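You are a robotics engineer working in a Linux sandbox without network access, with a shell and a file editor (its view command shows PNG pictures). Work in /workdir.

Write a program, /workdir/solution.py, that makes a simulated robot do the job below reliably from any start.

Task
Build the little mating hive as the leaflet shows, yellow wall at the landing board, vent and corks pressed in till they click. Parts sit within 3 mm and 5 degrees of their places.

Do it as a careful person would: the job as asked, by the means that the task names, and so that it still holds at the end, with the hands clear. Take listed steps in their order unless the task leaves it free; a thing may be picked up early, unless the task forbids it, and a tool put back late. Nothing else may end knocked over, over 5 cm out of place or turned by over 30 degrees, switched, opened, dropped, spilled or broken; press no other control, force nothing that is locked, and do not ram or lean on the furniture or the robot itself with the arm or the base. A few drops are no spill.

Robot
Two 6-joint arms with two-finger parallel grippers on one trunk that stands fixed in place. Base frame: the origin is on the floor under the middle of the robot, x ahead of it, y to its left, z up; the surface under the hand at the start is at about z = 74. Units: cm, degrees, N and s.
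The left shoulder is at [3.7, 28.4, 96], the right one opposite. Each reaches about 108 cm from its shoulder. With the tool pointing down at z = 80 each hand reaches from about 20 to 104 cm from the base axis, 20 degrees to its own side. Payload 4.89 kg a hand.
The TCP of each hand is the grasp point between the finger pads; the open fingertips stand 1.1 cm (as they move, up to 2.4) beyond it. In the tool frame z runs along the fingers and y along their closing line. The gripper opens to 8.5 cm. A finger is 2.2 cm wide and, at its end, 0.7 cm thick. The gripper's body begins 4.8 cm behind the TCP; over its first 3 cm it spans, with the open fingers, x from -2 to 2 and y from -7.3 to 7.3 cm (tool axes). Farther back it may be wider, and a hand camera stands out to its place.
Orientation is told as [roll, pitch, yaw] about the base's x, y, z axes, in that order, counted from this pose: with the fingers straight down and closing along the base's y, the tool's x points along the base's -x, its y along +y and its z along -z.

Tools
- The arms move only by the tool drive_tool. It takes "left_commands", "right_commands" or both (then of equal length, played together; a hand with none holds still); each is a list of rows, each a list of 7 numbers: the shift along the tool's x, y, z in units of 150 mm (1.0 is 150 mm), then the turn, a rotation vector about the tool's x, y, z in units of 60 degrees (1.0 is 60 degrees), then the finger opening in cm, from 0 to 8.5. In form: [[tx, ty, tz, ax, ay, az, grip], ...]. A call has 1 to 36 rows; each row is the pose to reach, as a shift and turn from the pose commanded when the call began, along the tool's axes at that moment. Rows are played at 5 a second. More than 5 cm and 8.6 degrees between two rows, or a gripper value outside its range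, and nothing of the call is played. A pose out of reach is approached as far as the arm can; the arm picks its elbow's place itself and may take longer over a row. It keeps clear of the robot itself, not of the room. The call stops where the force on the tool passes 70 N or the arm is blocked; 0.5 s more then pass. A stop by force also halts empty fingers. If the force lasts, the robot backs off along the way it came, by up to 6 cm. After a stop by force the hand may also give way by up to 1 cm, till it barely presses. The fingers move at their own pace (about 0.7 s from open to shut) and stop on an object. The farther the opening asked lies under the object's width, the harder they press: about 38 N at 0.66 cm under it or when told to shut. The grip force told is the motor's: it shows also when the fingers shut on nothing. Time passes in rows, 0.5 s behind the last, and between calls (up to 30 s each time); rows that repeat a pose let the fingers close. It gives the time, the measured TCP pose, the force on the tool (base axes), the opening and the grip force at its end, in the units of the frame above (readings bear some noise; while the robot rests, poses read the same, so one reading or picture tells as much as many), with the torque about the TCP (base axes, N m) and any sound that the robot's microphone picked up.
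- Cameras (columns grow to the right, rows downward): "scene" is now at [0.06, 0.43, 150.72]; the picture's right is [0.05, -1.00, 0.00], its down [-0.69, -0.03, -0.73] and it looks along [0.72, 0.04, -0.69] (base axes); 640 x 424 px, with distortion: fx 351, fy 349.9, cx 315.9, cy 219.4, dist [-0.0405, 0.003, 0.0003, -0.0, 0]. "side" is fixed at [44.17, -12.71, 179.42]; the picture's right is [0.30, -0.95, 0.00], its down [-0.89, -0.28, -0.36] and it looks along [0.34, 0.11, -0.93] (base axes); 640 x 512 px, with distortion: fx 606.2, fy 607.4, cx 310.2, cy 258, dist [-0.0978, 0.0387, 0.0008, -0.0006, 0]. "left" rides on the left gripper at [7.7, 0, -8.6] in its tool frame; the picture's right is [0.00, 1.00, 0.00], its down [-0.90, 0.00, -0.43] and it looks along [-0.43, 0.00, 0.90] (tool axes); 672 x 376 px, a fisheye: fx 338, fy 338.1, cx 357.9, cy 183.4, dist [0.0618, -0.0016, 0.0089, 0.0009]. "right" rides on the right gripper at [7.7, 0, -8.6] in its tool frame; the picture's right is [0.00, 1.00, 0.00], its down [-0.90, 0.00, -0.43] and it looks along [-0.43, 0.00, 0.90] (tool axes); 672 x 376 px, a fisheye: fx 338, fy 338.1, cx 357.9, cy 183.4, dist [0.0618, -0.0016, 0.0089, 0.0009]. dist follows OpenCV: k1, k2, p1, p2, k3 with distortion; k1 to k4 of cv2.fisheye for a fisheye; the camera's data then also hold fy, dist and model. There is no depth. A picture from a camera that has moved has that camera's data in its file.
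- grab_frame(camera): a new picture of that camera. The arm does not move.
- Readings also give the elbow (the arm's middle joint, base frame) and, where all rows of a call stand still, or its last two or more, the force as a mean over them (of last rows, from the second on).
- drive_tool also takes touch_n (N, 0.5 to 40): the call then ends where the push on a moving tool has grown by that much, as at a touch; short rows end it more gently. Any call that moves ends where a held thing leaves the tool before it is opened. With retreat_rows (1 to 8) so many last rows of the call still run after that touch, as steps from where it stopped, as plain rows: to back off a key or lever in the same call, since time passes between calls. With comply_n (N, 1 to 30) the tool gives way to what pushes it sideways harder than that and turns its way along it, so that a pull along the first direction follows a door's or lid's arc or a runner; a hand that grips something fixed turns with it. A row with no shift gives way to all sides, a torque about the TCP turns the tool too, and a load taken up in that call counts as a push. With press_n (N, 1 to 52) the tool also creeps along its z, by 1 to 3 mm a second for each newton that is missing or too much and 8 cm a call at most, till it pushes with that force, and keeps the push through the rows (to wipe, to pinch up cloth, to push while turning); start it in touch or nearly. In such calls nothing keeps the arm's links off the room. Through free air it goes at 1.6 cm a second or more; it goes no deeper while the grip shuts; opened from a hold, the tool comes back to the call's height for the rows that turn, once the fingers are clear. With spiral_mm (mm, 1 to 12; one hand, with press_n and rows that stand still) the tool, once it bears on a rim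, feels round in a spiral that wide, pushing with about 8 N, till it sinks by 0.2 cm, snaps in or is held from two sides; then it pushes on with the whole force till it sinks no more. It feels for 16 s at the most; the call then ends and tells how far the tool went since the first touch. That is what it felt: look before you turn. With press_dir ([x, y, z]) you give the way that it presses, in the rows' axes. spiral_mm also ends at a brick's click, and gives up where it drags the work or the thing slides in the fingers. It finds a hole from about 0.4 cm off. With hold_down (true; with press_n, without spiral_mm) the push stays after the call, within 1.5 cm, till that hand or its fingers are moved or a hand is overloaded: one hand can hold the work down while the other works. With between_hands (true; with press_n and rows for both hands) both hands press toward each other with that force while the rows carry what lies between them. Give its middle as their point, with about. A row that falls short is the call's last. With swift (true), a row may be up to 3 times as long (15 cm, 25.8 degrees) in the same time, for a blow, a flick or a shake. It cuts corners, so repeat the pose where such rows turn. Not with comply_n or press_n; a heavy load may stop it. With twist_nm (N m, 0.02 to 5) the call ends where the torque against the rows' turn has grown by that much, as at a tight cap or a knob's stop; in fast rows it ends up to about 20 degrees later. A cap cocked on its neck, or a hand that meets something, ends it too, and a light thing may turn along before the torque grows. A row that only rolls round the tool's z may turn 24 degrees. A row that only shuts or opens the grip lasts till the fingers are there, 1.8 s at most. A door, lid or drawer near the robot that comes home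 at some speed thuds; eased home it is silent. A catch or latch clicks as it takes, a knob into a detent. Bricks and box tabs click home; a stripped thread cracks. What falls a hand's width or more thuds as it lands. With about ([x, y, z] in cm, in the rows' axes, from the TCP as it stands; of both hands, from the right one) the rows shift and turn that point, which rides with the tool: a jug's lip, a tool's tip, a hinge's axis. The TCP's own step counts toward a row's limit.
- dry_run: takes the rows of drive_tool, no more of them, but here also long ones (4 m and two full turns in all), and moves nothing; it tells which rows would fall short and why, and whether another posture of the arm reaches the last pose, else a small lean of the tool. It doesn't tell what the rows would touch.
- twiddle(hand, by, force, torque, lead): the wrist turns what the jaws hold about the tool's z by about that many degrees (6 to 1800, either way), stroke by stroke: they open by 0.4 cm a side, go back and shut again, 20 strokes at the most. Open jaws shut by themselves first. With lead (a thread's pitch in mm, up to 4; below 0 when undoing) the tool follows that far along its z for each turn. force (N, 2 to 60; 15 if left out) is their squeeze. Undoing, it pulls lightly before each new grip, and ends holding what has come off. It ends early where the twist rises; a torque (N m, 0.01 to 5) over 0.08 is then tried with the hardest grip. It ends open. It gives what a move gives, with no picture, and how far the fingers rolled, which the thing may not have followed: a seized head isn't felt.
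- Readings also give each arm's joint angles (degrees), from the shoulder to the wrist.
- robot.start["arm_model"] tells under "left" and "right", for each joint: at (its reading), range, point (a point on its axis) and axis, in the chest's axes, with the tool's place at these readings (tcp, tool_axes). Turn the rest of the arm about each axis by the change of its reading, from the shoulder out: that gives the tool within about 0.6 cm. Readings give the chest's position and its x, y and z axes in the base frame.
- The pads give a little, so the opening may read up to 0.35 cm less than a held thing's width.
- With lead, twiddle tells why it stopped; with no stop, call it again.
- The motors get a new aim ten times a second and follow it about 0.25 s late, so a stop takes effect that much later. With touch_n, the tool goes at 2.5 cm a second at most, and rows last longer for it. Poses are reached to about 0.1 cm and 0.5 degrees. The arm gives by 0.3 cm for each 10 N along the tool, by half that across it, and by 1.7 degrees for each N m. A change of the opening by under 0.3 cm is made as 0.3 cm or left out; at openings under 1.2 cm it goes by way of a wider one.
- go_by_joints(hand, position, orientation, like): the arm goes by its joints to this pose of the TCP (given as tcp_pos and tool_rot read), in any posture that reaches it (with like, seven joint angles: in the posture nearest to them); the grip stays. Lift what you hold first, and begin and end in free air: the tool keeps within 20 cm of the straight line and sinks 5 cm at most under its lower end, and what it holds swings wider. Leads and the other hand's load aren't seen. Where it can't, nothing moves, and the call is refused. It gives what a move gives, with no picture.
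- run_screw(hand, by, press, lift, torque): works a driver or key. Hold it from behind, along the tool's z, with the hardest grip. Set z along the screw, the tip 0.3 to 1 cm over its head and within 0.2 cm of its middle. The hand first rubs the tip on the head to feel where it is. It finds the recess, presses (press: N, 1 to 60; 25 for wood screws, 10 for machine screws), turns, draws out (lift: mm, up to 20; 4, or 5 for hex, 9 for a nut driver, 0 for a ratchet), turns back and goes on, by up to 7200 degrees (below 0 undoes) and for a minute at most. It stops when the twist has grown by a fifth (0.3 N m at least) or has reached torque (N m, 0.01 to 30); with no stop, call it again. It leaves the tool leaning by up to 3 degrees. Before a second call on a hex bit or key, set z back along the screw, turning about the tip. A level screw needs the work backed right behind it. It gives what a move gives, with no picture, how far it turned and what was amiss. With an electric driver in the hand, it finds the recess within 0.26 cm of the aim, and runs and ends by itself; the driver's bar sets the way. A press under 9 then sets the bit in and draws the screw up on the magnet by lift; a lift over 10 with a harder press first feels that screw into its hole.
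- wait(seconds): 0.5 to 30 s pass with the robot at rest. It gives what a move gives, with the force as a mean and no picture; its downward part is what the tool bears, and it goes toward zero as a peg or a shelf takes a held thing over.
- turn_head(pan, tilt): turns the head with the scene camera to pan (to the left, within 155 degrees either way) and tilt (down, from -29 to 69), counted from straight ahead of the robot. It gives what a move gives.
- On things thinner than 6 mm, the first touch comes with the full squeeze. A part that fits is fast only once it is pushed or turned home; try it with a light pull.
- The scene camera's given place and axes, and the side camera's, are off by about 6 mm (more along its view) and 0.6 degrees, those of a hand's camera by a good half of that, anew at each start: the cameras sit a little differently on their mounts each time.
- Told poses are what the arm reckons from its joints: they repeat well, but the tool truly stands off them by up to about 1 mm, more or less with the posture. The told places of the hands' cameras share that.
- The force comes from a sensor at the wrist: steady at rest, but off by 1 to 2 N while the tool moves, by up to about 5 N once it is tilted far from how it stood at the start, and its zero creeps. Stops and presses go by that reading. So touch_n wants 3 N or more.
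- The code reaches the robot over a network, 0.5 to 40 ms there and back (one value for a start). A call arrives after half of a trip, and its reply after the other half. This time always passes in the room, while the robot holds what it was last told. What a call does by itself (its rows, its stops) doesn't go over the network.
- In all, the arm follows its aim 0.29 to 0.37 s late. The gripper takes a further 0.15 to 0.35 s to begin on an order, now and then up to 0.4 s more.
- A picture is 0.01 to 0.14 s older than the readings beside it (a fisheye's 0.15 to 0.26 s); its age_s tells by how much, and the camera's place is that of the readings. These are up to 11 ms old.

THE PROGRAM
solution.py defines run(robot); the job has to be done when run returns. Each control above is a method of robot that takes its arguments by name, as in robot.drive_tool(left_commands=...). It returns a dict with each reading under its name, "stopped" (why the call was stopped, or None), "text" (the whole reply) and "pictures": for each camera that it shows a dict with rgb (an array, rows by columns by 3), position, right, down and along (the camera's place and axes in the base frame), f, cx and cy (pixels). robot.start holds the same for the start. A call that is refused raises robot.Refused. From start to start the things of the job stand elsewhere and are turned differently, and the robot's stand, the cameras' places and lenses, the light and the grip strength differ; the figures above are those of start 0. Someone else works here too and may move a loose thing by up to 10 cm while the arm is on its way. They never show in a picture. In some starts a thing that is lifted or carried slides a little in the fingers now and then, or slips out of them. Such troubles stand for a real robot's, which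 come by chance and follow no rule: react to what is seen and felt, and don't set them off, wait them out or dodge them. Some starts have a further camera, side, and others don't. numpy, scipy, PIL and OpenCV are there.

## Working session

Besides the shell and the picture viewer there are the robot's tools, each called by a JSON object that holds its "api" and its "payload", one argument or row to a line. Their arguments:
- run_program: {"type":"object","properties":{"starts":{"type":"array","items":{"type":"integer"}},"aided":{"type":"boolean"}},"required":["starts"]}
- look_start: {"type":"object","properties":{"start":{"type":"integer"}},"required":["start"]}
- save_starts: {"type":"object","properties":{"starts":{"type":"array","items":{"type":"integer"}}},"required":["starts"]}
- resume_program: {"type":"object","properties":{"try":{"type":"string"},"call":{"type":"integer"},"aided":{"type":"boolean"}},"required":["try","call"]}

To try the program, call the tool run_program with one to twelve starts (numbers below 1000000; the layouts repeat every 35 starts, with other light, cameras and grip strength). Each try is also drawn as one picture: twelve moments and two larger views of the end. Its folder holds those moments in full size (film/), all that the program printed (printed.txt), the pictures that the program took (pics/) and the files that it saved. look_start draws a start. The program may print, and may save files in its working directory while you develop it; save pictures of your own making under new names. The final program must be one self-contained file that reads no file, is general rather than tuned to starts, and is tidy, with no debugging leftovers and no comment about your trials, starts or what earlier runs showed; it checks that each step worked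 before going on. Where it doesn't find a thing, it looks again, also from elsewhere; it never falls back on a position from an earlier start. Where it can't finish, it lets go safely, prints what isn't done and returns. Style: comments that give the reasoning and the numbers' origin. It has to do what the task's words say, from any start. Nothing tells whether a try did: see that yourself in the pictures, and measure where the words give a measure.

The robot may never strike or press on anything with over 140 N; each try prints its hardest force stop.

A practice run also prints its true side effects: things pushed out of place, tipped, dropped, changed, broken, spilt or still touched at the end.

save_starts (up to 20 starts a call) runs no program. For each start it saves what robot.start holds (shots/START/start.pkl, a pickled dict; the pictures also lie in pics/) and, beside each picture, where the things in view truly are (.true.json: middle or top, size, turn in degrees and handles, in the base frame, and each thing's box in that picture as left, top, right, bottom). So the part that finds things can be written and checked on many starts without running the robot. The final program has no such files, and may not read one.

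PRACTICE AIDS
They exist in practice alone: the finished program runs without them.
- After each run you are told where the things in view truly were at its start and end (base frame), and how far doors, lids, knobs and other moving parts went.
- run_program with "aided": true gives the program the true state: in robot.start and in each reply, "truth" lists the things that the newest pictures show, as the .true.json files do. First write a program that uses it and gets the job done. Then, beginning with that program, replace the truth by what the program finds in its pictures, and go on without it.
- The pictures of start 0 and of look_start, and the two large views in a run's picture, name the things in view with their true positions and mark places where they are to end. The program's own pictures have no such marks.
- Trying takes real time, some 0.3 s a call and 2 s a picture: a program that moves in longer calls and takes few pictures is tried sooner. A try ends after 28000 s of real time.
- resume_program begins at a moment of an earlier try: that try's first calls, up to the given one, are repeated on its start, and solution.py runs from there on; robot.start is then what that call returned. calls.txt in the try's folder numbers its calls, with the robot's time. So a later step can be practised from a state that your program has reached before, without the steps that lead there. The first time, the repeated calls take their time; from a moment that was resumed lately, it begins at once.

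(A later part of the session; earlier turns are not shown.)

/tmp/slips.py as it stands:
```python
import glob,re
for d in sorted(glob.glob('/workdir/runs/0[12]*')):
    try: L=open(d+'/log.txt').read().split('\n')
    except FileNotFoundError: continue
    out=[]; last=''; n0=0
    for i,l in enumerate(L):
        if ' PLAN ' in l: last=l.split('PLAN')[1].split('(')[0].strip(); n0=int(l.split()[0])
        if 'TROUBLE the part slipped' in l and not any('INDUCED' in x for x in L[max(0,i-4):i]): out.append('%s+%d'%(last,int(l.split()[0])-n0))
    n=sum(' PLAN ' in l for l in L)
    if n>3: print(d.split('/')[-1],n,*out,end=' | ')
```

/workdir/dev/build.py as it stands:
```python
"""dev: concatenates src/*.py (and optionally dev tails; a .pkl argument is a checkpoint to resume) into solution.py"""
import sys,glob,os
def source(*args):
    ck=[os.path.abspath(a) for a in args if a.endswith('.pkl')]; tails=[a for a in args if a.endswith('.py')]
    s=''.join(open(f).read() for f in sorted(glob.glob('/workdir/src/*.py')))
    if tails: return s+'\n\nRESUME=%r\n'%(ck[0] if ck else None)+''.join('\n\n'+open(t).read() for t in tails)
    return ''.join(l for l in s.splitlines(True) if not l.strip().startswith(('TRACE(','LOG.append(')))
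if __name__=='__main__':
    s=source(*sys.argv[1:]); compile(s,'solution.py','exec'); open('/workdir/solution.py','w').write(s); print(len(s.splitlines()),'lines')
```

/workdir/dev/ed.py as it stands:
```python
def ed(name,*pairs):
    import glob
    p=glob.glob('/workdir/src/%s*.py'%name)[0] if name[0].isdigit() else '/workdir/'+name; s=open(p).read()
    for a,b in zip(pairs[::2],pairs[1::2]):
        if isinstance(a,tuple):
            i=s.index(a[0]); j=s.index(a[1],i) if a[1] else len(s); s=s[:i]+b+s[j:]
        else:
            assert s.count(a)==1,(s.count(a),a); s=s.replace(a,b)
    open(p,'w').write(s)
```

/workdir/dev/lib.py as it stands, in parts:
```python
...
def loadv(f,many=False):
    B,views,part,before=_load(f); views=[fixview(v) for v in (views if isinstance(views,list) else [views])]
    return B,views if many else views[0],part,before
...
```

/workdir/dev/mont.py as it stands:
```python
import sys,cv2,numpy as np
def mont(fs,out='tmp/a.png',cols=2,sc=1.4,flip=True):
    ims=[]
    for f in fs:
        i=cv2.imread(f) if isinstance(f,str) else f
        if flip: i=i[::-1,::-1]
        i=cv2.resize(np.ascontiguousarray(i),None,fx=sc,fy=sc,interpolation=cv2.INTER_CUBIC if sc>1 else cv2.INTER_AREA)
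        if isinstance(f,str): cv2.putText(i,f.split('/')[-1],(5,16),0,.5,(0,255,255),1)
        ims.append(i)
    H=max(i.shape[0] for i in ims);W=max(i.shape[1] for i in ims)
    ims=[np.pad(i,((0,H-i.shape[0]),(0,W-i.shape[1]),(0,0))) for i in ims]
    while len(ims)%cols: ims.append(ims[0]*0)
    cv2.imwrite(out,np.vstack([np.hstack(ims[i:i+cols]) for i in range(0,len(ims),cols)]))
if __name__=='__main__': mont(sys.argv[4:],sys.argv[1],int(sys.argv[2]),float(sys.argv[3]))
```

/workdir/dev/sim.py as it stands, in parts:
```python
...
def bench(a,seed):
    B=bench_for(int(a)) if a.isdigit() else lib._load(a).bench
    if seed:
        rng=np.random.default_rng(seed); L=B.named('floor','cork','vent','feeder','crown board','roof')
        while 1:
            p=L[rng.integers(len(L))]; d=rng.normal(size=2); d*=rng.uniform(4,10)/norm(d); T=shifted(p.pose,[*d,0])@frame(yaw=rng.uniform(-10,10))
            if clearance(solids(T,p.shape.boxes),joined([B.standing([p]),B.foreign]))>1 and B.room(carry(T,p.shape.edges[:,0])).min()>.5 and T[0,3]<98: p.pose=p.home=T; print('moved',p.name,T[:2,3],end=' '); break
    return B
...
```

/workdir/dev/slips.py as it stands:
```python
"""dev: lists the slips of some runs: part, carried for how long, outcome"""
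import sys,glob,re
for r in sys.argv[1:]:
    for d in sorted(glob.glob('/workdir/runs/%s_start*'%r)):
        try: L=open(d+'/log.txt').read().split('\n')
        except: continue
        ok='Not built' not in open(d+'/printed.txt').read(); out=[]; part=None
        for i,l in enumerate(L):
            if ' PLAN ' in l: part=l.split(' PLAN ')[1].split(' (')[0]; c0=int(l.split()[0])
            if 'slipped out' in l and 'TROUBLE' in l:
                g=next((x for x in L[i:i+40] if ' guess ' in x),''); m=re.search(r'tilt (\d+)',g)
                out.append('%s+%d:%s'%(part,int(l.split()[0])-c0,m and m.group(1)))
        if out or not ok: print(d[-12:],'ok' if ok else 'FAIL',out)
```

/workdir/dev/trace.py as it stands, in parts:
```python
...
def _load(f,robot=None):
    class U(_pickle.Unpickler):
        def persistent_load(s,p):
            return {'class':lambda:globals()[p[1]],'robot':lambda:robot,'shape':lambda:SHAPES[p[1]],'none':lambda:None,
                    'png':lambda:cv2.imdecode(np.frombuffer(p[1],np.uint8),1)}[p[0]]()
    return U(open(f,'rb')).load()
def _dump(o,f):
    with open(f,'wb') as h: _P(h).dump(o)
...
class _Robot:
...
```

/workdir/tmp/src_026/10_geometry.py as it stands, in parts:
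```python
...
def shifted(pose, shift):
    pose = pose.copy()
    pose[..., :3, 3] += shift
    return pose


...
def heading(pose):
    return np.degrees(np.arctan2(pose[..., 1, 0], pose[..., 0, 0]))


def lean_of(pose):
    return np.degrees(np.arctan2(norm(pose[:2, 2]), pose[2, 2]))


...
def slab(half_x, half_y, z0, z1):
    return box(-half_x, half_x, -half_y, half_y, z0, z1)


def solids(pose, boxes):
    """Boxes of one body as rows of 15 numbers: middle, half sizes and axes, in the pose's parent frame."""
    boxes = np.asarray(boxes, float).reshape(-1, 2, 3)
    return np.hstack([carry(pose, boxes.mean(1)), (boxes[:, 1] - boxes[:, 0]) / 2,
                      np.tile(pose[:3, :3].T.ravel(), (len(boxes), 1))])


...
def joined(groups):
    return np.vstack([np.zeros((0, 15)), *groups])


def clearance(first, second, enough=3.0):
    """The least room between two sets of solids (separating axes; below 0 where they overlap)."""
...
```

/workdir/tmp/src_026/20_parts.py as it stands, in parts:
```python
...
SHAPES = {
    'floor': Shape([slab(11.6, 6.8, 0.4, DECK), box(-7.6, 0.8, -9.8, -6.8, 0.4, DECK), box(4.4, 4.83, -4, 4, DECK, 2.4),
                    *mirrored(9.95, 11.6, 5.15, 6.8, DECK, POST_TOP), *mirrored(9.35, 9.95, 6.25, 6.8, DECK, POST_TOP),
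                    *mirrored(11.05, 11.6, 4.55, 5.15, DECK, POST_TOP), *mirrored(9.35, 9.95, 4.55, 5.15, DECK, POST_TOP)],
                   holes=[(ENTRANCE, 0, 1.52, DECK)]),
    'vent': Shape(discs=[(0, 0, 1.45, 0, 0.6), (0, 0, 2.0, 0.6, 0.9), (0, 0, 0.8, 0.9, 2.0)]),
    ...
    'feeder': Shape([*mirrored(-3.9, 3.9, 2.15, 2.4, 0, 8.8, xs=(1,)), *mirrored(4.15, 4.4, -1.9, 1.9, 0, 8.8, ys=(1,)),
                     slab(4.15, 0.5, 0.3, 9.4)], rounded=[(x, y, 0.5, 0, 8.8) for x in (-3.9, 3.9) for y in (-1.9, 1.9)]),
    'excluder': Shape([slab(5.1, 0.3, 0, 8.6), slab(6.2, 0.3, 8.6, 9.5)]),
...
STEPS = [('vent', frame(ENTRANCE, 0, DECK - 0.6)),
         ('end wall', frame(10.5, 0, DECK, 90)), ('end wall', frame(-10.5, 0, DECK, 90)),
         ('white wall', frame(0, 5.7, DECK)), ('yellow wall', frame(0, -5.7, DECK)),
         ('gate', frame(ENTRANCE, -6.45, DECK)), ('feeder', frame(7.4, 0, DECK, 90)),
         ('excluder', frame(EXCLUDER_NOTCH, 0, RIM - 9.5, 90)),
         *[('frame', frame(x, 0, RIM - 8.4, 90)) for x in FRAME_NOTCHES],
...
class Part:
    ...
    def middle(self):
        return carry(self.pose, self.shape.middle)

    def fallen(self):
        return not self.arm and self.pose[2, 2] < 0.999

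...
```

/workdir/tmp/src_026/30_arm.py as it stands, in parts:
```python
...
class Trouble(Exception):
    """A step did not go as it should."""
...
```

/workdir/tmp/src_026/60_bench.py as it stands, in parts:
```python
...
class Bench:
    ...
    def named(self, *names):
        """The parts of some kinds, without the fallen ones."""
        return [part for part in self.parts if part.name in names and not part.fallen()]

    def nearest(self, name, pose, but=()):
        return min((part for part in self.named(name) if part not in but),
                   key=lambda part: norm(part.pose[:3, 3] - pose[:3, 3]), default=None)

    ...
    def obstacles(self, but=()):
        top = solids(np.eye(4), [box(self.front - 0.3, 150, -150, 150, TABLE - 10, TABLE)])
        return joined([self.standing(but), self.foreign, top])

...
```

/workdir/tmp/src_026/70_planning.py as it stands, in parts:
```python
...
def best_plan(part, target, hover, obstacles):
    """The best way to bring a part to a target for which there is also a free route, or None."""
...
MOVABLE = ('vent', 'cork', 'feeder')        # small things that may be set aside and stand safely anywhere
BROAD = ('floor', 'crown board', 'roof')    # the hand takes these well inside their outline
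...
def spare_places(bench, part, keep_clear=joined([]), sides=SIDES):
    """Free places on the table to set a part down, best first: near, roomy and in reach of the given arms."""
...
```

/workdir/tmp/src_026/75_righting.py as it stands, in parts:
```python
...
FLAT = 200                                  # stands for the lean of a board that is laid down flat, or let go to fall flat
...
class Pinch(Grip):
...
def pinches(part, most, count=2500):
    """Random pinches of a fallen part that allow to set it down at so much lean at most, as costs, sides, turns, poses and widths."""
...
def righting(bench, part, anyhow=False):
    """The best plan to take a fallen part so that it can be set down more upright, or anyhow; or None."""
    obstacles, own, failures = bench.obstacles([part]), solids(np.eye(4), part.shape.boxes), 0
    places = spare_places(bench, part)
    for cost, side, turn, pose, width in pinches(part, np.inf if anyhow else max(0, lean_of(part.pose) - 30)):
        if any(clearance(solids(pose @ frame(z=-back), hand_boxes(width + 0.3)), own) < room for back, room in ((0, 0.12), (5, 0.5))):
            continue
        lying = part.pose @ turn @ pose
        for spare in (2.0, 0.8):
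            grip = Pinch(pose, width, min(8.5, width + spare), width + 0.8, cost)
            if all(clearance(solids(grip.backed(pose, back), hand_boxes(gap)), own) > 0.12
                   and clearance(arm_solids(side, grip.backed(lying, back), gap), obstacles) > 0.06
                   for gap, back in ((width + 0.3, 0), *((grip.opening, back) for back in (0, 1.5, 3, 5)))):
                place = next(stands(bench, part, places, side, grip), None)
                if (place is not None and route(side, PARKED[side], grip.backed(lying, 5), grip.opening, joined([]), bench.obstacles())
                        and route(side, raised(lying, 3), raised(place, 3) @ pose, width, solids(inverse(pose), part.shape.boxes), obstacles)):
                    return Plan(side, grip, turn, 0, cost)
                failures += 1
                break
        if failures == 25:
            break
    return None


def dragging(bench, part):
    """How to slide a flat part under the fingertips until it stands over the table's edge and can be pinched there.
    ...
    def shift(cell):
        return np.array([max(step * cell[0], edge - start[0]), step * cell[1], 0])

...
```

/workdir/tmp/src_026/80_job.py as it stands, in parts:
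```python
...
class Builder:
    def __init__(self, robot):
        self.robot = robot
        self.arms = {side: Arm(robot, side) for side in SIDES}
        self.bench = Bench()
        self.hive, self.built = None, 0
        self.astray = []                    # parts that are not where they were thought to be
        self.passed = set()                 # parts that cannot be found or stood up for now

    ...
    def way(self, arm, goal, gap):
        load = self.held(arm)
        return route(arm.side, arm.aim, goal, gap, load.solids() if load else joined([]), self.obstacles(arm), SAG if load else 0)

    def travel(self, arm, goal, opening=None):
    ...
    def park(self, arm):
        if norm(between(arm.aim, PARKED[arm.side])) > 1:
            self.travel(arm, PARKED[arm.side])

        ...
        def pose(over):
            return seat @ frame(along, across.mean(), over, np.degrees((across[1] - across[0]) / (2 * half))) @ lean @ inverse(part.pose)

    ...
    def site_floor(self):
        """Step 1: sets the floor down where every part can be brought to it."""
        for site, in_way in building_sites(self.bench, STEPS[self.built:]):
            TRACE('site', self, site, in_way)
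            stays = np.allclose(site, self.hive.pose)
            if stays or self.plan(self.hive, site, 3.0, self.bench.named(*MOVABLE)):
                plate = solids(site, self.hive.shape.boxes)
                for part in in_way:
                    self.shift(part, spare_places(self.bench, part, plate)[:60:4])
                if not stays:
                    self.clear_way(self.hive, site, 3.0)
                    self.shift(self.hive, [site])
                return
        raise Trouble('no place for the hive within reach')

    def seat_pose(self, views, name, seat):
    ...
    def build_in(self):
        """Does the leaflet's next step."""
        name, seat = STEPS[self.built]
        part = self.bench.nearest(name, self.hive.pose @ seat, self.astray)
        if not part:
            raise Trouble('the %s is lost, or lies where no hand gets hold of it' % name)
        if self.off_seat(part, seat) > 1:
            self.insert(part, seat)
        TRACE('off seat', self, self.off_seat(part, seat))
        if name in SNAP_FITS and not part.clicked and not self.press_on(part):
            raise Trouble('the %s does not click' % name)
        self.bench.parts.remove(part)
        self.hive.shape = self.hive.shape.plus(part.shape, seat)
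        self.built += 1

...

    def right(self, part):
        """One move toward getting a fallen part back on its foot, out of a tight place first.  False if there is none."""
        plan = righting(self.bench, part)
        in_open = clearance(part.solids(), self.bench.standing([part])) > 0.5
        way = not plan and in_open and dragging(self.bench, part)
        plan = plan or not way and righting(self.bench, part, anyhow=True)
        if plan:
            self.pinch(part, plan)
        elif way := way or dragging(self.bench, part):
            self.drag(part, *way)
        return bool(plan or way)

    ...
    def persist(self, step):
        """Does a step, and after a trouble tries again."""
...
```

```bash
cd /workdir && cat dev/lib.py | head -40 && cat > tmp/e1.py <<'E'
from ed import ed
ed('20', """                     slab(4.15, 0.5, 0.3, 9.4)], rounded=""", """                     slab(4.15, 2.15, 0, 0.3), slab(4.15, 0.5, 0.3, 9.4)],
                    rounded=""")
ed('80', """    def right(self, part):""", '''    def make_way(self, part):
        """Moves what keeps a flat part from being slid to the table's edge, the light things rather than the hive."""
        trial = copy.copy(self.bench)
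        for names in ((), ('crown board',), ('floor',), BROAD):
            loose = self.bench.named(*MOVABLE, *names)
            trial.parts = [other for other in self.bench.parts if other not in loose]
            if way := dragging(trial, part):
                lane = joined(solids(shifted(part.pose, (pose - way[2][0])[:3, 3]), part.shape.boxes) for pose in way[2])
                for other in loose:
                    if clearance(other.solids(), lane) < 2.5:
                        self.sited &= other is not self.hive
                        self.shift(other, spare_places(self.bench, other, lane)[:200:4])
                        return True
        return False

    def right(self, part):''',
"        return bool(plan or way)", "        return bool(plan or way) or self.make_way(part)",
"self.hive, self.built = None, 0", "self.hive, self.sited, self.built = None, False, 0",
"""                    self.shift(self.hive, [site])
                return
""", """                    self.shift(self.hive, [site])
                self.sited = True
                return
""",
'''        name, seat = STEPS[self.built]
        part = self.bench.nearest(name, self.hive.pose @ seat, self.astray)
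        if not part:
            raise Trouble('the %s is lost, or lies where no hand gets hold of it' % name)
''', '''        name, seat = STEPS[self.built]
        part = self.bench.nearest(name, self.hive.pose @ seat, self.astray)
        if not part:
            raise Trouble('the %s is lost, or lies where no hand gets hold of it' % name)
        if not self.sited:
            self.site_floor()
''')
E
./py tmp/e1.py && cat > tmp/t1.py <<'E'
from lib import *
import time
for f in ('026_start169/v138_floor.pkl','026_start152/v058_gate.pkl'):
    B=loadv('/workdir/runs/'+f)[0]; b=B.bench; part=[p for p in b.parts if p.fallen()][0]
    t=time.time(); print(part.name,part.middle(),'front',b.front); p=righting(b,part); print('righting',p and (p.side,p.cost,(part.pose@p.turn@p.grip.pose)[:3,2:].T),time.time()-t)
    p=righting(b,part,True); print('anyhow',p and (p.side,p.cost),time.time()-t)
    w=dragging(b,part); print('drag',w and (w[0],w[1],w[2][0][:3,3],w[2][-1][:3,3],len(w[2])),time.time()-t)
    if not w:
        trial=copy.copy(b)
        for names in ((), ('crown board',), ('floor',), BROAD):
            loose=b.named(*MOVABLE,*names); trial.parts=[o for o in b.parts if o not in loose]; w=dragging(trial,part)
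            print(names,w and (w[0],w[1],w[2][0][:3,3],w[2][-1][:3,3],len(w[2])),time.time()-t)
            if w:
                lane=joined(solids(shifted(part.pose,(pose-w[2][0])[:3,3]),part.shape.boxes) for pose in w[2])
                for o in loose:
                    if clearance(o.solids(),lane)<2.5:
                        pl=spare_places(b,o,lane); print('  ',o.name,len(pl),next(((x[:2,3],heading(x)) for x in pl[:200:4] if best_plan(o,x,3.0,b.obstacles([o]))),None),time.time()-t)
E
./py tmp/t1.py
```

```text
import sys,glob,json,pickle,time
sys.path.insert(0,'/workdir/dev')
for _f in sorted(glob.glob('/workdir/src/*.py')): exec(compile(open(_f).read(),_f,'exec'),globals())
from mont import mont
np.set_printoptions(suppress=True,linewidth=200,precision=2)
class FakeArm:
    def __init__(s,side): s.side=side; s.mount=np.zeros(6)
def survey_views(run):
    log=pickle.load(open(f'/workdir/runs/{run}/log.pkl','rb')); fs=sorted(glob.glob(f'/workdir/runs/{run}/pics/*.png')); fs=[f for f in fs if '/000_' not in f]
    arms={s:FakeArm(s) for s in('left','right')}; V=[]
    for (side,p,pose,gap,truth),f in zip(log,fs):
        a=arms[side]; a.pose=pose; a.gap=gap; p['rgb']=cv2.imread(f)[:,:,::-1].copy(); V.append(View(a,p))
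    return V,arms
NAMES={'hive floor':('floor',0),'yellow front wall':('yellow wall',0),'white long wall':('white wall',0),'end wall':('end wall',90),'comb frame':('frame',90),'queen excluder':('excluder',90),'feeder tub':('feeder',90),'entrance gate':('gate',0),'crown board':('crown board',0),'hive roof':('roof',0),'vent insert':('vent',0),'cork stopper':('cork',0)}
def truth_parts(things):
    o=[]
    for t in things:
        n,dy=NAMES[t['name']]; T=frame(t['centre'][0],t['centre'][1],t['foot_top_z'][0],t['yaw']+dy)
        if n=='floor': T=T@frame(0,1.5,0)
        if n=='yellow wall': T=T@frame(0,.4,0)
        o.append(Part(n,T))
    return o
LAY=pickle.load(open('/workdir/tmp/lay.pkl','rb'))
def overlay(view,parts,z=2,scenery=None,extra=(),crop=False,col=(0,0,255)):
    im=cv2.resize(view.picture['rgb'][:,:,::-1],None,fx=z,fy=z,interpolation=cv2.INTER_CUBIC); U=[]
    for p in parts:
        e,w=visible_edges(view,p,scenery(view,p) if scenery else view.hands)
        for u in view.project(carry(p.seen_from(view),e[:,0])) if len(e) else []:
            cv2.circle(im,tuple(np.round(((u+.5)*z-.5)*8).astype(int)),6,col,-1,cv2.LINE_AA,3); U.append(u)
    for T,bx in extra:
        for u in view.project(carry(T,Shape(bx).edges[:,0])): cv2.circle(im,tuple(np.round(((u+.5)*z-.5)*8).astype(int).clip(-99999,99999)),5,(0,255,0),-1,cv2.LINE_AA,3)
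    if crop and U:
        U=np.array(U); a=np.maximum((U.min(0)-15)*z,0).astype(int); b=((U.max(0)+15)*z).astype(int); im=im[a[1]:b[1],a[0]:b[0]]
    return im
LOG=[]; Part.credit=1.0
def renewb(b):
    for p in b.parts:
        if p.name!='floor': p.shape=SHAPES[p.name]
        else: p.shape.middle,p.shape.radius=SHAPES['floor'].middle,SHAPES['floor'].radius
    if not hasattr(b,'front'): b.front=AREA[0][0]+CELL*np.median((b.margins>0)[(b.margins>0).any(1)].argmax(1))-.6; b.racks={p:solids(p.home,RACKS[p.name]) for p in b.racks}
end wall [79.42  2.49 74.5 ] front 58.2
righting None 0.8068418502807617
anyhow None 2.739834785461426
drag None 2.7995381355285645
() None 3.0742201805114746
('crown board',) None 10.863729476928711
('floor',) ('left', 5.0, array([79.42,  2.49, 77.08]), array([60.47,  2.49, 77.08]), 29) 11.589780569076538
   floor 354 (array([ 80.5, -54. ]), np.float64(0.0)) 14.294668436050415
('floor', 'crown board', 'roof') ('left', 5.0, array([79.42,  2.49, 77.08]), array([60.47,  2.49, 77.08]), 29) 14.96503734588623
   floor 354 (array([ 80.5, -54. ]), np.float64(0.0)) 17.53584098815918
feeder [ 67.94 -14.04  76.4 ] front 58.2
righting None 1.491666555404663
anyhow None 5.8418285846710205
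drag None 56.22142958641052
() None 108.37664675712585
('crown board',) None 161.2679922580719
('floor',) None 218.84211349487305
('floor', 'crown board', 'roof') None 280.15334606170654
```

```bash
cd /workdir && cat > tmp/e2.py <<'E'
from ed import ed
ed('75', """    places = spare_places(bench, part)
    for cost, side, turn, pose, width in pinches(part, np.inf if anyhow else max(0, lean_of(part.pose) - 30)):
""", """    places = spare_places(bench, part)
    # From its broad side, which is too wide for the fingers, any other attitude is a step forward.
    most = FLAT - 1 if abs(part.pose[2, 1]) > 0.9 and not part.shape.round else max(0, lean_of(part.pose) - 30)
    for cost, side, turn, pose, width in pinches(part, np.inf if anyhow else most):
""")
E
./py tmp/e2.py && sed -i "s#('026_start169/v138_floor.pkl','026_start152/v058_gate.pkl')#('026_start152/v058_gate.pkl',)#" tmp/t1.py && timeout 300 ./py tmp/t1.py; sed -n 40,70p dev/lib.py | cut -c1-200; tail -5 dev/trace.py
```

```text
feeder [ 67.94 -14.04  76.4 ] front 58.2
righting None 4.374982118606567
anyhow None 8.717432022094727
drag ('left', 5.0, array([ 67.94, -14.04,  80.88]), array([ 60.2 , -14.04,  80.88]), 13) 11.964812278747559
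    if not hasattr(b,'front'): b.front=AREA[0][0]+CELL*np.median((b.margins>0)[(b.margins>0).any(1)].argmax(1))-.6; b.racks={p:solids(p.home,RACKS[p.name]) for p in b.racks}
    if isinstance(b.racks,dict): b.racks=list(b.racks.values())
    return b
def bench_for(s):
    import os
    for f in sorted(glob.glob(f'/workdir/runs/*_start{s}/surveyed.pkl'))[-1:]: return renewb(_load(f).bench)
    if os.path.exists(f'/workdir/tmp/bench{s}.pkl'):
        B=pickle.load(open(f'/workdir/tmp/bench{s}.pkl','rb'))
        for p in B.parts: p.home,p.grip,p.clicked=p.pose,None,False
        return renewb(B)
    B=Bench(); B.parts=truth_parts(LAY[s]); g=B.named('gate')[0].pose[:2,3]-[65.2,-9]
    for p in B.parts:
        if p.name in RACKS: B.racks.append(solids(p.pose,RACKS[p.name]))
    c=np.stack(np.meshgrid(*(np.arange(a,b,CELL) for a,b in zip(*AREA))),-1)
    B.margins=np.clip(np.minimum(c[...,0]-56.9-g[0],54+g[1]-c[...,1]),0,None)
    B.foreign=solids(np.eye(4),[box(100+g[0],112,-1+g[1],35+g[1],74,102),box(99+g[0],112,-70+g[1],-35+g[1],74,102)])
    rng=np.random.default_rng(s)
    while 1:
        p=Part('cork',frame(rng.uniform(61,72)+g[0],rng.uniform(-20,35)+g[1],74))
        if clearance(p.solids(),B.standing(),5)>4: B.parts.append(p); B.front=56.9+g[0]; return B
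_t=open('/workdir/dev/trace.py').read(); exec(_t[:_t.index('_run=run')],globals())
def TRACE(*a): pass
def fixview(view,B=None):
    view.image=cv2.GaussianBlur(view.picture['rgb'].astype(np.float32),(0,0),0.6)
    if not hasattr(view,'tools'): view.tools={view.arm:view.tool}; view.hands=solids(view.tool,hand_boxes(view.gap)[:-1]); view.mount=np.zeros(6)
    view.usable=np.pad(np.ones(np.subtract(view.image.shape[:2], 14), np.uint8), 7)
    view.tool=view.tools[view.arm]; return view
def loadv(f,many=False):
    B,views,part,before=_load(f); views=[fixview(v) for v in (views if isinstance(views,list) else [views])]
    return B,views if many else views[0],part,before
def run_views(run,first=0,last=9999,gap=8.53):
        _Builder.__new__=lambda cls,*a: B if a and a[0] is robot else object.__new__(cls)
        _Builder.__init__=lambda s,r: None
    try: _run(robot)
    except Exception: _w(_tb.format_exc()); print(_tb.format_exc()[-600:])
    _w('END t=%.0f'%(_time.time()-_T0))
```

```bash
cd /workdir && cat > dev/mkck.py <<'E'
"""dev: makes a checkpoint out of a saved view file: mkck.py runs/X/vNNN_name.pkl"""
from lib import *
f=sys.argv[1]; B=_load(f)[0]
if not hasattr(B,'sited'): B.sited=B.built>0
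B.passed=set(); B.astray=[]
for p in B.bench.parts:
    if p.name!='floor': p.shape=SHAPES[p.name]
import os; out=os.path.dirname(f)+'/ck'+os.path.basename(f)[1:4]+'.pkl'
class R: pass
for o in [B,*B.arms.values()]: o.robot=_Robot.__new__(_Robot)
_dump(B,out); print(out)
E
./py dev/mkck.py runs/026_start169/v138_floor.pkl; ./py dev/mkck.py runs/026_start152/v058_gate.pkl; grep -E "^ *(57|58|59|137|138|139)\b" runs/026_start152/calls.txt runs/026_start169/calls.txt | cut -c1-110; ./py dev/build.py dev/trace.py runs/026_start169/ck138.pkl
```

```text
runs/026_start152/calls.txt:57 187.6 s drive_tool
runs/026_start152/calls.txt:58 187.6 s grab_frame
runs/026_start152/calls.txt:59 223.3 s drive_tool
runs/026_start152/calls.txt:137 524.9 s drive_tool
runs/026_start152/calls.txt:138 525.0 s grab_frame
runs/026_start152/calls.txt:139 554.1 s drive_tool
runs/026_start169/calls.txt:57 171.7 s drive_tool
runs/026_start169/calls.txt:58 171.7 s grab_frame
runs/026_start169/calls.txt:59 171.8 s grab_frame
runs/026_start169/calls.txt:137 362.2 s drive_tool
runs/026_start169/calls.txt:138 362.3 s grab_frame
runs/026_start169/calls.txt:139 386.6 s drive_tool
2464 linesTraceback (most recent call last):
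  File "/workdir/dev/mkck.py", line 3, in <module>
    f=sys.argv[1]; B=_load(f)[0]
                     ^^^^^
NameError: name '_load' is not defined. Did you mean: 'loadv'?
Traceback (most recent call last):
  File "/workdir/dev/mkck.py", line 3, in <module>
    f=sys.argv[1]; B=_load(f)[0]
                     ^^^^^
NameError: name '_load' is not defined. Did you mean: 'loadv'?
```

```bash
cd /workdir && sed -i 's/^from lib import \*/from lib import *\nfrom lib import _load,_dump,_Robot/' dev/mkck.py && ./py dev/mkck.py runs/026_start169/v138_floor.pkl; ./py dev/mkck.py runs/026_start152/v058_gate.pkl; ./py dev/build.py dev/trace.py runs/026_start169/ck138.pkl
```

```text
runs/026_start169/ck138.pkl
runs/026_start152/ck058.pkl
2464 lines
```

{"api": "resume_program", "payload": {
  "try": "026_start169",
  "call": 138,
  "aided": true
}}

```text
start 169: the program ran to its end; ended at 1647 s after 549 calls; force stops 0; side effects: none; picture: runs/027_start169/film.png
truly, at the start (base frame, cm): hive floor middle [82.0, 6.0, 80.9], turned -90.0 degrees; yellow front wall middle [84.2, -15.3, 79.3], turned 180.0 degrees; white long wall middle [84.2, -11.1, 79.3], turned -180.0 degrees; end wall middle [77.8, -19.9, 79.3], turned -90.0 degrees; end wall middle [90.6, -19.9, 79.3], turned -90.0 degrees; comb frame middle [87.0, -26.8, 80.0], turned -90.0 degrees; comb frame middle [87.0, -30.4, 80.0], turned -90.0 degrees; comb frame middle [87.0, -34.0, 80.0], turned -90.0 degrees; comb frame middle [87.0, -37.6, 80.0], turned -90.0 degrees; queen excluder middle [75.8, -32.2, 79.4], turned 0.0 degrees; feeder tub middle [65.9, -23.5, 78.7], turned 76.0 degrees; entrance gate middle [65.2, -9.0, 77.2], turned -90.0 degrees; crown board middle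 [85.4, 26.7, 75.1], turned -5.0 degrees; hive roof middle [80.3, 44.5, 76.9], turned 5.0 degrees; vent insert middle [66.2, 0.4, 75.0], turned 106.0 degrees; cork stopper middle [97.5, 15.5, 75.0], turned -47.0 degrees
truly, at the end (base frame, cm): hive floor middle [70.2, 7.8, 80.9], turned -180.0 degrees; yellow front wall middle [70.3, 12.4, 80.4], turned -180.0 degrees; white long wall middle [70.3, 0.7, 80.4], turned -180.0 degrees; end wall middle [59.7, 6.2, 80.4], turned -180.0 degrees; end wall middle [80.8, 6.3, 80.4], turned 0.0 degrees; comb frame middle [78.5, 6.4, 81.0], turned 0.0 degrees; comb frame middle [75.3, 6.3, 81.0], turned 0.0 degrees; comb frame middle [72.2, 6.3, 81.0], turned 0.0 degrees; comb frame middle [69.0, 6.3, 81.0], turned 0.0 degrees; queen excluder middle [66.4, 6.4, 80.4], turned 0.0 degrees; feeder tub middle [62.6, 6.4, 80.3], turned 0.0 degrees; entrance gate middle [73.7, 12.8, 78.4], turned -180.0 degrees; crown board middle [70.3, 6.3, 86.3], turned 0.0 degrees; hive roof middle [70.2, 6.3, 87.7], turned 0.0 degrees; vent insert middle [73.6, 6.3, 75.9], turned 19.0 degrees; cork stopper middle [75.3, 6.3, 86.3], turned -55.0 degrees
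the end wall is lost, or lies where no hand gets hold of it
the part slipped out of the right hand
the crown board is not where it should be
the part slipped out of the left hand
```

```bash
cd /workdir && cp -r src tmp/src_027; grep -E 'PLAN|drag|stand|SITE|TROUBLE|STOP|guess|STEP 3' runs/027_start169/log.txt | cut -c1-165 | sed '/STEP 3/q'; ./py dev/build.py dev/trace.py runs/026_start152/ck058.pkl
```

```text
138    TROUBLE the end wall is lost, or lies where no hand gets hold of it
155 PLAN floor (65.54 10.99 74.00 y-90.3) right grip [-10.47  -5.67  13.75] tilt 0 drop 0 cost 0.2
174    drag left [79.31  2.4  77.08] [60.46  2.4  77.08]
187   guess end wall [60.43  2.48 74.5 ] up [ 0.04  1.   -0.  ] sup 0.76 hits 521 TRUE-est [-0.23  0.    0.01] yaw 1.5 tilt 90 (est 90.0) z [74.0, 75.0]
197   guess end wall [60.34  2.49 74.5 ] up [ 0.05  1.   -0.  ] sup 0.66 hits 456 TRUE-est [-0.14  0.    0.  ] yaw 1.8 tilt 90 (est 90.0) z [74.0, 75.0]
197 PLAN end wall (60.58 7.28 74.50 y-2.8) left grip [-5.47  0.    5.2 ] PINCH w1.0 along [ 0.98  0.   -0.17] close [ 0. -1.  0.]; world along [ 0.99  0.13 -0.  ] dr
203    stand [62.5 21.  74. ] [0. 0. 1.]
212 SITE (70.00 6.50 74.00 y180.0) []
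213 PLAN floor (80.42 -54.22 74.00 y0.4) right grip [10.47  5.67 13.75] tilt 0 drop 0 cost 0.4
230 PLAN end wall (62.47 20.91 74.00 y-90.5) left grip [0.   0.   8.83] tilt 0 drop 0 cost 0.2
258 STEP 3 white wall t=660
2464 lines
```

{"api": "resume_program", "payload": {
  "try": "026_start152",
  "call": 58,
  "aided": true
}}

```text
start 152: the program ran to its end; ended at 892 s after 235 calls; force stops 0; side effects: none; picture: runs/028_start152/film.png
truly, at the start (base frame, cm): hive floor middle [85.1, 10.3, 80.9], turned 95.0 degrees; yellow front wall middle [84.2, -10.3, 79.3], turned 180.0 degrees; white long wall middle [84.2, -6.1, 79.3], turned -180.0 degrees; end wall middle [77.8, -14.9, 79.3], turned -90.0 degrees; end wall middle [90.6, -14.9, 79.3], turned -90.0 degrees; comb frame middle [87.0, -21.8, 80.0], turned -90.0 degrees; comb frame middle [87.0, -25.4, 80.0], turned -90.0 degrees; comb frame middle [87.0, -29.0, 80.0], turned -90.0 degrees; comb frame middle [87.0, -32.6, 80.0], turned -90.0 degrees; queen excluder middle [75.8, -27.2, 79.4], turned 0.0 degrees; feeder tub middle [65.4, -16.5, 78.7], turned -129.0 degrees; entrance gate middle [65.2, -4.0, 77.2], turned -90.0 degrees; crown board middle [83.2, 31.7, 75.1], turned 0.0 degrees; hive roof middle [71.2, 48.1, 76.9], turned 5.0 degrees; vent insert middle [64.5, 5.0, 75.0], turned -139.0 degrees; cork stopper middle [72.5, 0.7, 75.0], turned 86.0 degrees
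truly, at the end (base frame, cm): hive floor middle [64.0, -32.4, 80.9], turned -90.0 degrees; yellow front wall middle [84.2, -10.3, 79.3], turned 180.0 degrees; white long wall middle [83.6, -6.1, 79.3], turned -180.0 degrees; end wall middle [65.5, -42.8, 80.4], turned -90.0 degrees; end wall middle [65.6, -21.8, 80.4], turned -90.0 degrees; comb frame middle [87.0, -21.8, 80.0], turned -90.0 degrees; comb frame middle [87.0, -25.4, 80.0], turned -90.0 degrees; comb frame middle [87.0, -29.0, 80.0], turned -90.0 degrees; comb frame middle [87.0, -32.6, 80.0], turned -90.0 degrees; queen excluder middle [75.8, -27.2, 79.4], turned 0.0 degrees; feeder tub middle [74.6, 13.1, 78.7], turned -2.0 degrees; entrance gate middle [65.2, -4.0, 77.2], turned -90.0 degrees; crown board middle [83.2, 31.7, 75.1], turned 0.0 degrees; hive roof middle [71.2, 48.1, 76.9], turned 5.0 degrees; vent insert middle [65.5, -29.0, 75.9], turned -103.0 degrees; cork stopper middle [72.5, 0.7, 75.0], turned 86.0 degrees
the part slipped out of the right hand
the right arm did not arrive: None
the right arm did not arrive: None
the right arm did not arrive: None
the right arm did not arrive: None
the right arm did not arrive: None
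the right arm did not arrive: None
the right arm did not arrive: None
the right arm did not arrive: None
the right arm did not arrive: None
gave up
the right arm did not arrive: None
the left arm did not arrive: None
Not built in: white wall, yellow wall, gate, feeder, excluder, frame, frame, frame, frame, crown board, cork, cork, roof
```

```bash
cd /workdir && grep -E 'PLAN|drag|stand|SITE|TROUBLE|STOP|guess' runs/028_start152/log.txt | cut -c1-150 | head -26; n=$(grep -m1 'did not arrive' runs/028_start152/log.txt | awk '{print $1}'); for i in $(seq $((n-5)) $((n+2))); do grep -m1 "^$i " runs/028_start152/replies.txt | grep -oE "^[0-9]+ [a-z_]+ \{[^}]*\}|right_(tcp_pos|tool_rot|joint angles): [^|]*|(stopped|[^|]*short)[^|]*" | tr '\n' ' ' | cut -c1-330; echo; done
```

```text
 58 SITE (65.50 -32.50 74.00 y-90.0) []
 58 PLAN floor (83.56 10.18 74.00 y94.8) right grip [-10.47   5.67  13.75] tilt 0 drop 0 cost 0.4
 75 PLAN vent (64.53 5.05 74.00 y-1.7) right grip [0.   0.   3.42] tilt 0 drop 0 cost 0.1
 95 PLAN end wall (78.31 -14.88 74.50 y180.0) right grip [0.   0.   8.83] tilt 0 drop 0 cost 0.1
129 PLAN end wall (90.65 -14.84 74.50 y180.0) right grip [0.   0.   8.83] tilt 0 drop 0 cost 0.8
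158 PLAN white wall (84.23 -6.06 74.50 y179.9) right grip [0.   0.   8.83] tilt 0 drop 0 cost 0.6
164    STOP stopped in row 6 (right hand): the held thing left the tool; the commanded pose is now the measured one
164    TROUBLE the part slipped out of the right hand
172   guess white wall [83.73 -6.06 79.3 ] up [0. 0. 1.] sup 0.82 hits 609 TRUE-est [0.13 0.04 0.  ] yaw -0.2 tilt 0 (est 0.0) z [74.5, 84.1]
172   guess white wall [83.73 -6.06 79.3 ] up [0. 0. 1.] sup 0.82 hits 609 TRUE-est [0.13 0.04 0.  ] yaw -0.2 tilt 0 (est 0.0) z [74.5, 84.1]
173    drag left [ 67.95 -14.    80.88] [ 60.2  -14.    80.88]
186   guess feeder [ 60.35 -14.15  76.4 ] up [ 1.   -0.07 -0.  ] sup 0.83 hits 573 TRUE-est [ 0.06  0.   -0.14] yaw 1.8 tilt 90 (est 90.0) z [74.0, 78
196   guess feeder [ 60.34 -14.14  76.4 ] up [ 1.   -0.07 -0.  ] sup 0.65 hits 530 TRUE-est [ 0.07 -0.   -0.13] yaw 1.8 tilt 90 (est 90.0) z [74.0, 78
198 PLAN feeder (55.65 -13.83 76.40 y-93.8) left grip [ 0.43  0.   -0.65] PINCH w4.8 along [0.82 0.   0.57] close [0. 1. 0.]; world along [ 0.52 -0.86
204    stand [72.8 12.  78.4] [1. 0. 0.]
221   guess feeder [77.36 12.07 78.4 ] up [ 1. -0. -0.] sup 0.77 hits 565 TRUE-est [-0.   -0.07  0.04] yaw 23.1 tilt 90 (est 90.0) z [74.0, 82.8]
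231   guess feeder [77.32 12.03 78.4 ] up [ 1. -0. -0.] sup 0.68 hits 540 TRUE-est [-0.   -0.03  0.08] yaw 23.0 tilt 90 (est 90.0) z [74.0, 82.8]
231 PLAN feeder (72.62 12.03 78.40 y157.0) left grip [-1.8   0.    5.86] PINCH w4.8 along [ 0.98  0.   -0.17] close [ 0. -1.  0.]; world along [-0.17 
238    stand [74.5  11.89 75.5 ] [0.   0.34 0.94]
242    TROUBLE the right arm did not arrive: None
243    stand [74.5  11.89 75.5 ] [0.   0.34 0.94]
247    TROUBLE the right arm did not arrive: None
248    stand [74.5  11.89 75.5 ] [0.   0.34 0.94]
252    TROUBLE the right arm did not arrive: None
253    stand [74.5  11.89 75.5 ] [0.   0.34 0.94]
257    TROUBLE the right arm did not arrive: None
237 drive_tool {'left_commands': 1} right_tcp_pos: [37.81, -53.86, 107.9]  right_tool_rot: [0.1, 0.0, -0.3]  right_joint angles: [-43.7, -24.9, 0.0, 118.5, 93.5, 90.0, -43.4]  

238 drive_tool {'left_commands': 6} right_tcp_pos: [37.82, -53.85, 107.89]  right_tool_rot: [0.1, 0.0, -0.3]  right_joint angles: [-43.7, -24.9, 0.0, 118.5, 93.5, 90.0, -43.4]  

239 drive_tool {'left_commands': 26} right_tcp_pos: [37.82, -53.85, 107.89]  right_tool_rot: [0.1, 0.0, -0.3]  right_joint angles: [-43.7, -24.9, 0.0, 118.5, 93.5, 90.0, -43.4]  

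240 drive_tool {'right_commands': 26} right_tcp_pos: [53.84, 6.26, 107.87]  right_tool_rot: [0.1, -29.0, 14.4]  right_joint angles: [37.8, 14.4, 0.0, 94.4, 135.9, 101.0, 20.7]   right hand out of reach, approached as far as the arm can: row 17 (row 17: the arm would meet the other arm; short by 2.0 cm and 1.0 degrees)  

241 drive_tool {'right_commands': 9} right_tcp_pos: [53.87, 6.22, 107.88]  right_tool_rot: [0.2, -29.1, 14.4]  right_joint angles: [37.8, 14.4, 0.0, 94.5, 136.0, 101.0, 20.7]   right hand out of reach, approached as far as the arm can: row 1 (row 1: the arm would meet the other arm; short by 1.9 cm and 0.0 degrees)  

242 drive_tool {'right_commands': 9} right_tcp_pos: [53.87, 6.22, 107.88]  right_tool_rot: [0.1, -29.1, 14.4]  right_joint angles: [37.8, 14.4, 0.0, 94.5, 136.0, 101.0, 20.7]   right hand out of reach, approached as far as the arm can: row 1 (row 1: the arm would meet the other arm; short by 1.9 cm and 0.0 degrees)  

243 drive_tool {'right_commands': 23} right_tcp_pos: [38.23, -54.08, 108.09]  right_tool_rot: [0.1, 0.2, 0.0]  right_joint angles: [-43.4, -24.1, 0.0, 117.7, 93.4, 90.1, -43.5]  

244 drive_tool {'left_commands': 5} right_tcp_pos: [38.23, -54.08, 108.09]  right_tool_rot: [0.1, 0.2, 0.0]  right_joint angles: [-43.4, -24.1, 0.0, 117.7, 93.4, 90.1, -43.5]  
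```

```bash
cd /workdir && cat > tmp/e3.py <<'E'
from ed import ed
ed('80', """            if self.way(other, spot, 8.5) is not None:
                self.travel(other, spot, 8.5)
                return [arm, other]
        return [arm]
""", """            if self.way(other, spot, 8.5) is not None:
                try:
                    self.travel(other, spot, 8.5)
                    return [arm, other]
                except Trouble:             # the robot holds an arm back where it would meet the other one's forearm
                    if other.stopped:
                        raise
                    self.park(other)
        return [arm]
""")
E
./py tmp/e3.py && ls runs/028_start152/v23*; ./py dev/mkck.py $(ls runs/028_start152/v231* | head -1); grep -E "^(230|231|232) " runs/028_start152/calls.txt; wc -l runs/028_start152/calls.txt; sed -i 's/^B.passed=set(); B.astray=\[\]/B.passed=set(); B.astray=[]/' dev/mkck.py; cat > dev/x_recover.py <<'E'
_build=_Builder.build
def _b(self):
    self.persist(self.recover); _build(self)
_Builder.build=_b
E
./py dev/build.py dev/trace.py dev/x_recover.py runs/028_start152/ck231.pkl
```

```text
runs/028_start152/v231_cork.pkl
runs/028_start152/v231_white_wall.pkl
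runs/028_start152/v234_feeder.pkl
runs/028_start152/ck231.pkl
230 705.6 s drive_tool
231 705.7 s grab_frame
232 728.0 s drive_tool
293 runs/028_start152/calls.txt
2475 lines
```

{"api": "resume_program", "payload": {
  "try": "028_start152",
  "call": 231,
  "aided": true
}}

```text
start 152: the program ran to its end; ended at 2092 s after 548 calls; force stops 0; side effects: none; picture: runs/029_start152/film.png
truly, at the start (base frame, cm): hive floor middle [85.1, 10.3, 80.9], turned 95.0 degrees; yellow front wall middle [84.2, -10.3, 79.3], turned 180.0 degrees; white long wall middle [84.2, -6.1, 79.3], turned -180.0 degrees; end wall middle [77.8, -14.9, 79.3], turned -90.0 degrees; end wall middle [90.6, -14.9, 79.3], turned -90.0 degrees; comb frame middle [87.0, -21.8, 80.0], turned -90.0 degrees; comb frame middle [87.0, -25.4, 80.0], turned -90.0 degrees; comb frame middle [87.0, -29.0, 80.0], turned -90.0 degrees; comb frame middle [87.0, -32.6, 80.0], turned -90.0 degrees; queen excluder middle [75.8, -27.2, 79.4], turned 0.0 degrees; feeder tub middle [65.4, -16.5, 78.7], turned -129.0 degrees; entrance gate middle [65.2, -4.0, 77.2], turned -90.0 degrees; crown board middle [83.2, 31.7, 75.1], turned 0.0 degrees; hive roof middle [71.2, 48.1, 76.9], turned 5.0 degrees; vent insert middle [64.5, 5.0, 75.0], turned -139.0 degrees; cork stopper middle [72.5, 0.7, 75.0], turned 86.0 degrees
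truly, at the end (base frame, cm): hive floor middle [64.1, -32.3, 80.9], turned -90.0 degrees; yellow front wall middle [59.5, -32.3, 80.4], turned -90.0 degrees; white long wall middle [71.2, -32.4, 80.4], turned -90.0 degrees; end wall middle [65.6, -42.7, 80.4], turned -90.0 degrees; end wall middle [65.5, -21.7, 80.4], turned -90.0 degrees; comb frame middle [65.6, -33.7, 81.0], turned -90.0 degrees; comb frame middle [65.6, -30.5, 81.0], turned -90.0 degrees; queen excluder middle [65.5, -36.2, 80.4], turned 90.0 degrees; feeder tub middle [65.6, -39.7, 80.3], turned 90.0 degrees; entrance gate middle [59.1, -28.9, 78.4], turned -90.0 degrees; crown board middle [65.6, -32.2, 86.3], turned 90.0 degrees; hive roof middle [65.6, -32.2, 87.7], turned -90.0 degrees; vent insert middle [65.6, -28.9, 75.9], turned -107.0 degrees; cork stopper middle [65.6, -37.2, 86.3], turned -106.0 degrees; cork stopper middle [65.6, -27.2, 86.3], turned 43.0 degrees
the part slipped out of the left hand
the part slipped out of the right hand
```

```bash
cd /workdir && cp -r src tmp/src_029; grep -c 'off seat' runs/029_start152/log.txt; grep 'off seat' runs/029_start152/log.txt | grep frame | cut -c1-100; cat dev/x_drop.py dev/x_skip.py dev/sumd.py
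```

```text
13
469    off seat 0.28 frame TRUE [-0.2  0.1  0. ] yaw 0.0 tilt 0
501    off seat 0.11 frame TRUE [-0.1  0.1  0. ] yaw 0.0 tilt 0
533    off seat 0.17 frame TRUE [-0.2  0.1  0. ] yaw 0.0 tilt 0
565    off seat 0.15 frame TRUE [0.  0.1 0. ] yaw 0.0 tilt 0
# dev only: lets the held part go after 6..16 cm of carry. DROP_P: chance per take, DROP_NAMES: parts, DROP_MAX per part
DROP_P=globals().get('DROP_P',0.4); DROP_NAMES=globals().get('DROP_NAMES'); DROP_MAX=globals().get('DROP_MAX',1); DROP_RANGE=globals().get('DROP_RANGE',(6,16))
_rng=np.random.default_rng(int(_time.time()*1000)%100000); _grasp0,_play0,_take0=Arm.grasp,Arm.play,Builder.take; _DUE={}; _CUR=[None]; _DONE={}
def _take(s,part,plan):
    _CUR[0]=part; return _take0(s,part,plan)
def _grasp(s,width):
    ok=_grasp0(s,width); p=_CUR[0]; _DUE.pop(s.side,None)
    if ok and (not DROP_NAMES or p.name in DROP_NAMES) and _DONE.get(id(p),0)<DROP_MAX:
        _DONE[id(p)]=_DONE.get(id(p),0)+1
        if _rng.random()<DROP_P: _DUE[s.side]=_rng.uniform(*DROP_RANGE)
    return ok
def _play(s,poses,opening=None,**o):
    if s.holding and s.side in _DUE and not o:
        run=np.cumsum(norm(np.diff([p[:3,3] for p in [s.aim,*poses]],axis=0)))
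        if run[-1]>_DUE[s.side]:
            k=int(np.argmax(run>_DUE[s.side])); w=s.holding; s.holding=0.0; _w('INDUCED DROP',_CUR[0].name,'due %.1f'%_DUE.pop(s.side))
            use=poses[:k+3]; use+=[use[-1]]*(k+5-len(use))
            rows=[between(s.aim,p) for p in use]
            cmd=[[*map(float,r[:3]/15),*map(float,r[3:]/60),0.0 if i<k else min(8.5,w+.8)] for i,r in enumerate(rows)]
            s.note(s.robot.drive_tool(**{s.side+'_commands':cmd})); s.aim=s.pose if s.stopped else use[-1]
            _play0(s,[s.aim],0)
            if s.gap>w-.35: s.holding=s.gap; _w('  still held'); return _play0(s,line(s.side,s.aim,poses[-1],2.0))
            raise Trouble('the part slipped out of the %s hand'%s.side)
        _DUE[s.side]-=run[-1]
    return _play0(s,poses,opening,**o)
Builder.take,Arm.grasp,Arm.play=_take,_grasp,_play
# dev only: drop settings; a part whose recovery fails is skipped
DROP_P=0.35; DROP_RANGE=(5,36); DROP_NAMES=list(SHAPES)
def _persist(s,step):
    same=0; last=None
    for attempt in range(8):
        try:
            if attempt and s.hive: s.recover()
            return step()
        except FAULTS as t:
            TRACE('TROUBLE',s,t); same=same+1 if str(t)==last else 0; last=str(t)
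            if same>=(1 if 'is lost' in last else 3): break
    name,seat=STEPS[s.built]; _w('NOTE SKIPPED',name)
    if step!=s.build_in or name in('yellow wall','white wall','crown board'): raise Trouble('gave up')
    s.empty_hands(); bad=[p for p in s.bench.parts if p.fallen() or p in s.astray]
    if not bad and not s.astray: bad=[s.bench.nearest(name,s.hive.pose@seat)]
    for p in filter(None,bad): s.bench.parts.remove(p); s.bench.racks.append(p.solids())
    s.astray.clear(); s.passed.clear(); s.built+=1
Builder.persist=_persist
"""dev: one line per drop: sumd.py RUN"""
import sys,glob,re
for d in sorted(glob.glob('/workdir/runs/%s_*'%sys.argv[1]),key=lambda d:int(d.split('start')[-1].split('_')[0])):
    L=open(d+'/log.txt').read().split('\n'); print('==',d.split('/')[-1],L[-2]); cur=[]
    def flush():
        if any(not c.startswith(('g','ok')) for c in cur[1:]): print('  ',*cur)
    for l in L:
        n=l.split()[0] if l.strip() else ''
        if 'STEP' in l: flush(); cur=[n+' '+' '.join(l.split()[3:-1])+':']
        elif 'INDUCED' in l: cur.append('DROP@'+n)
        elif 'PLAN' in l: cur.append('P@'+n if 'PINCH' in l else 'g')
        elif ' guess ' in l:
            m=re.search(r'sup ([\d.]+).*TRUE-est \[(.*?)\].*tilt (\d+) \(est ([\d.]+)',l)
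            if m: e=sum(float(x)**2 for x in m[2].split())**.5; cur.append('[s%s e%.1f %s/%.0f]'%(m[1],e,m[3],float(m[4])))
            else: cur.append('[s%s ?]'%re.search(r'sup ([\d.]+)',l)[1])
        elif ' drag ' in l: cur.append('DRAG@'+n)
        elif 'TROUBLE' in l and not (cur and cur[-1].startswith('DROP')): cur.append('<%s %s>'%(n,l.split('TROUBLE')[1].strip()[:45]))
        elif 'SKIPPED' in l: cur.append('**SKIPPED**')
        elif 'STOP' in l and 'left the tool' not in l: cur.append('<%s %s>'%(n,l.split('STOP')[1][:70]))
        elif 'off seat' in l and float(l.split()[3])<1: cur.append('ok')
    flush()
```

```bash
cd /workdir && sed -i 's/DROP_RANGE=(5,36)/DROP_RANGE=(7,32)/' dev/x_skip.py && ./py dev/build.py dev/trace.py dev/x_skip.py dev/x_drop.py
```

```text
2517 lines
```

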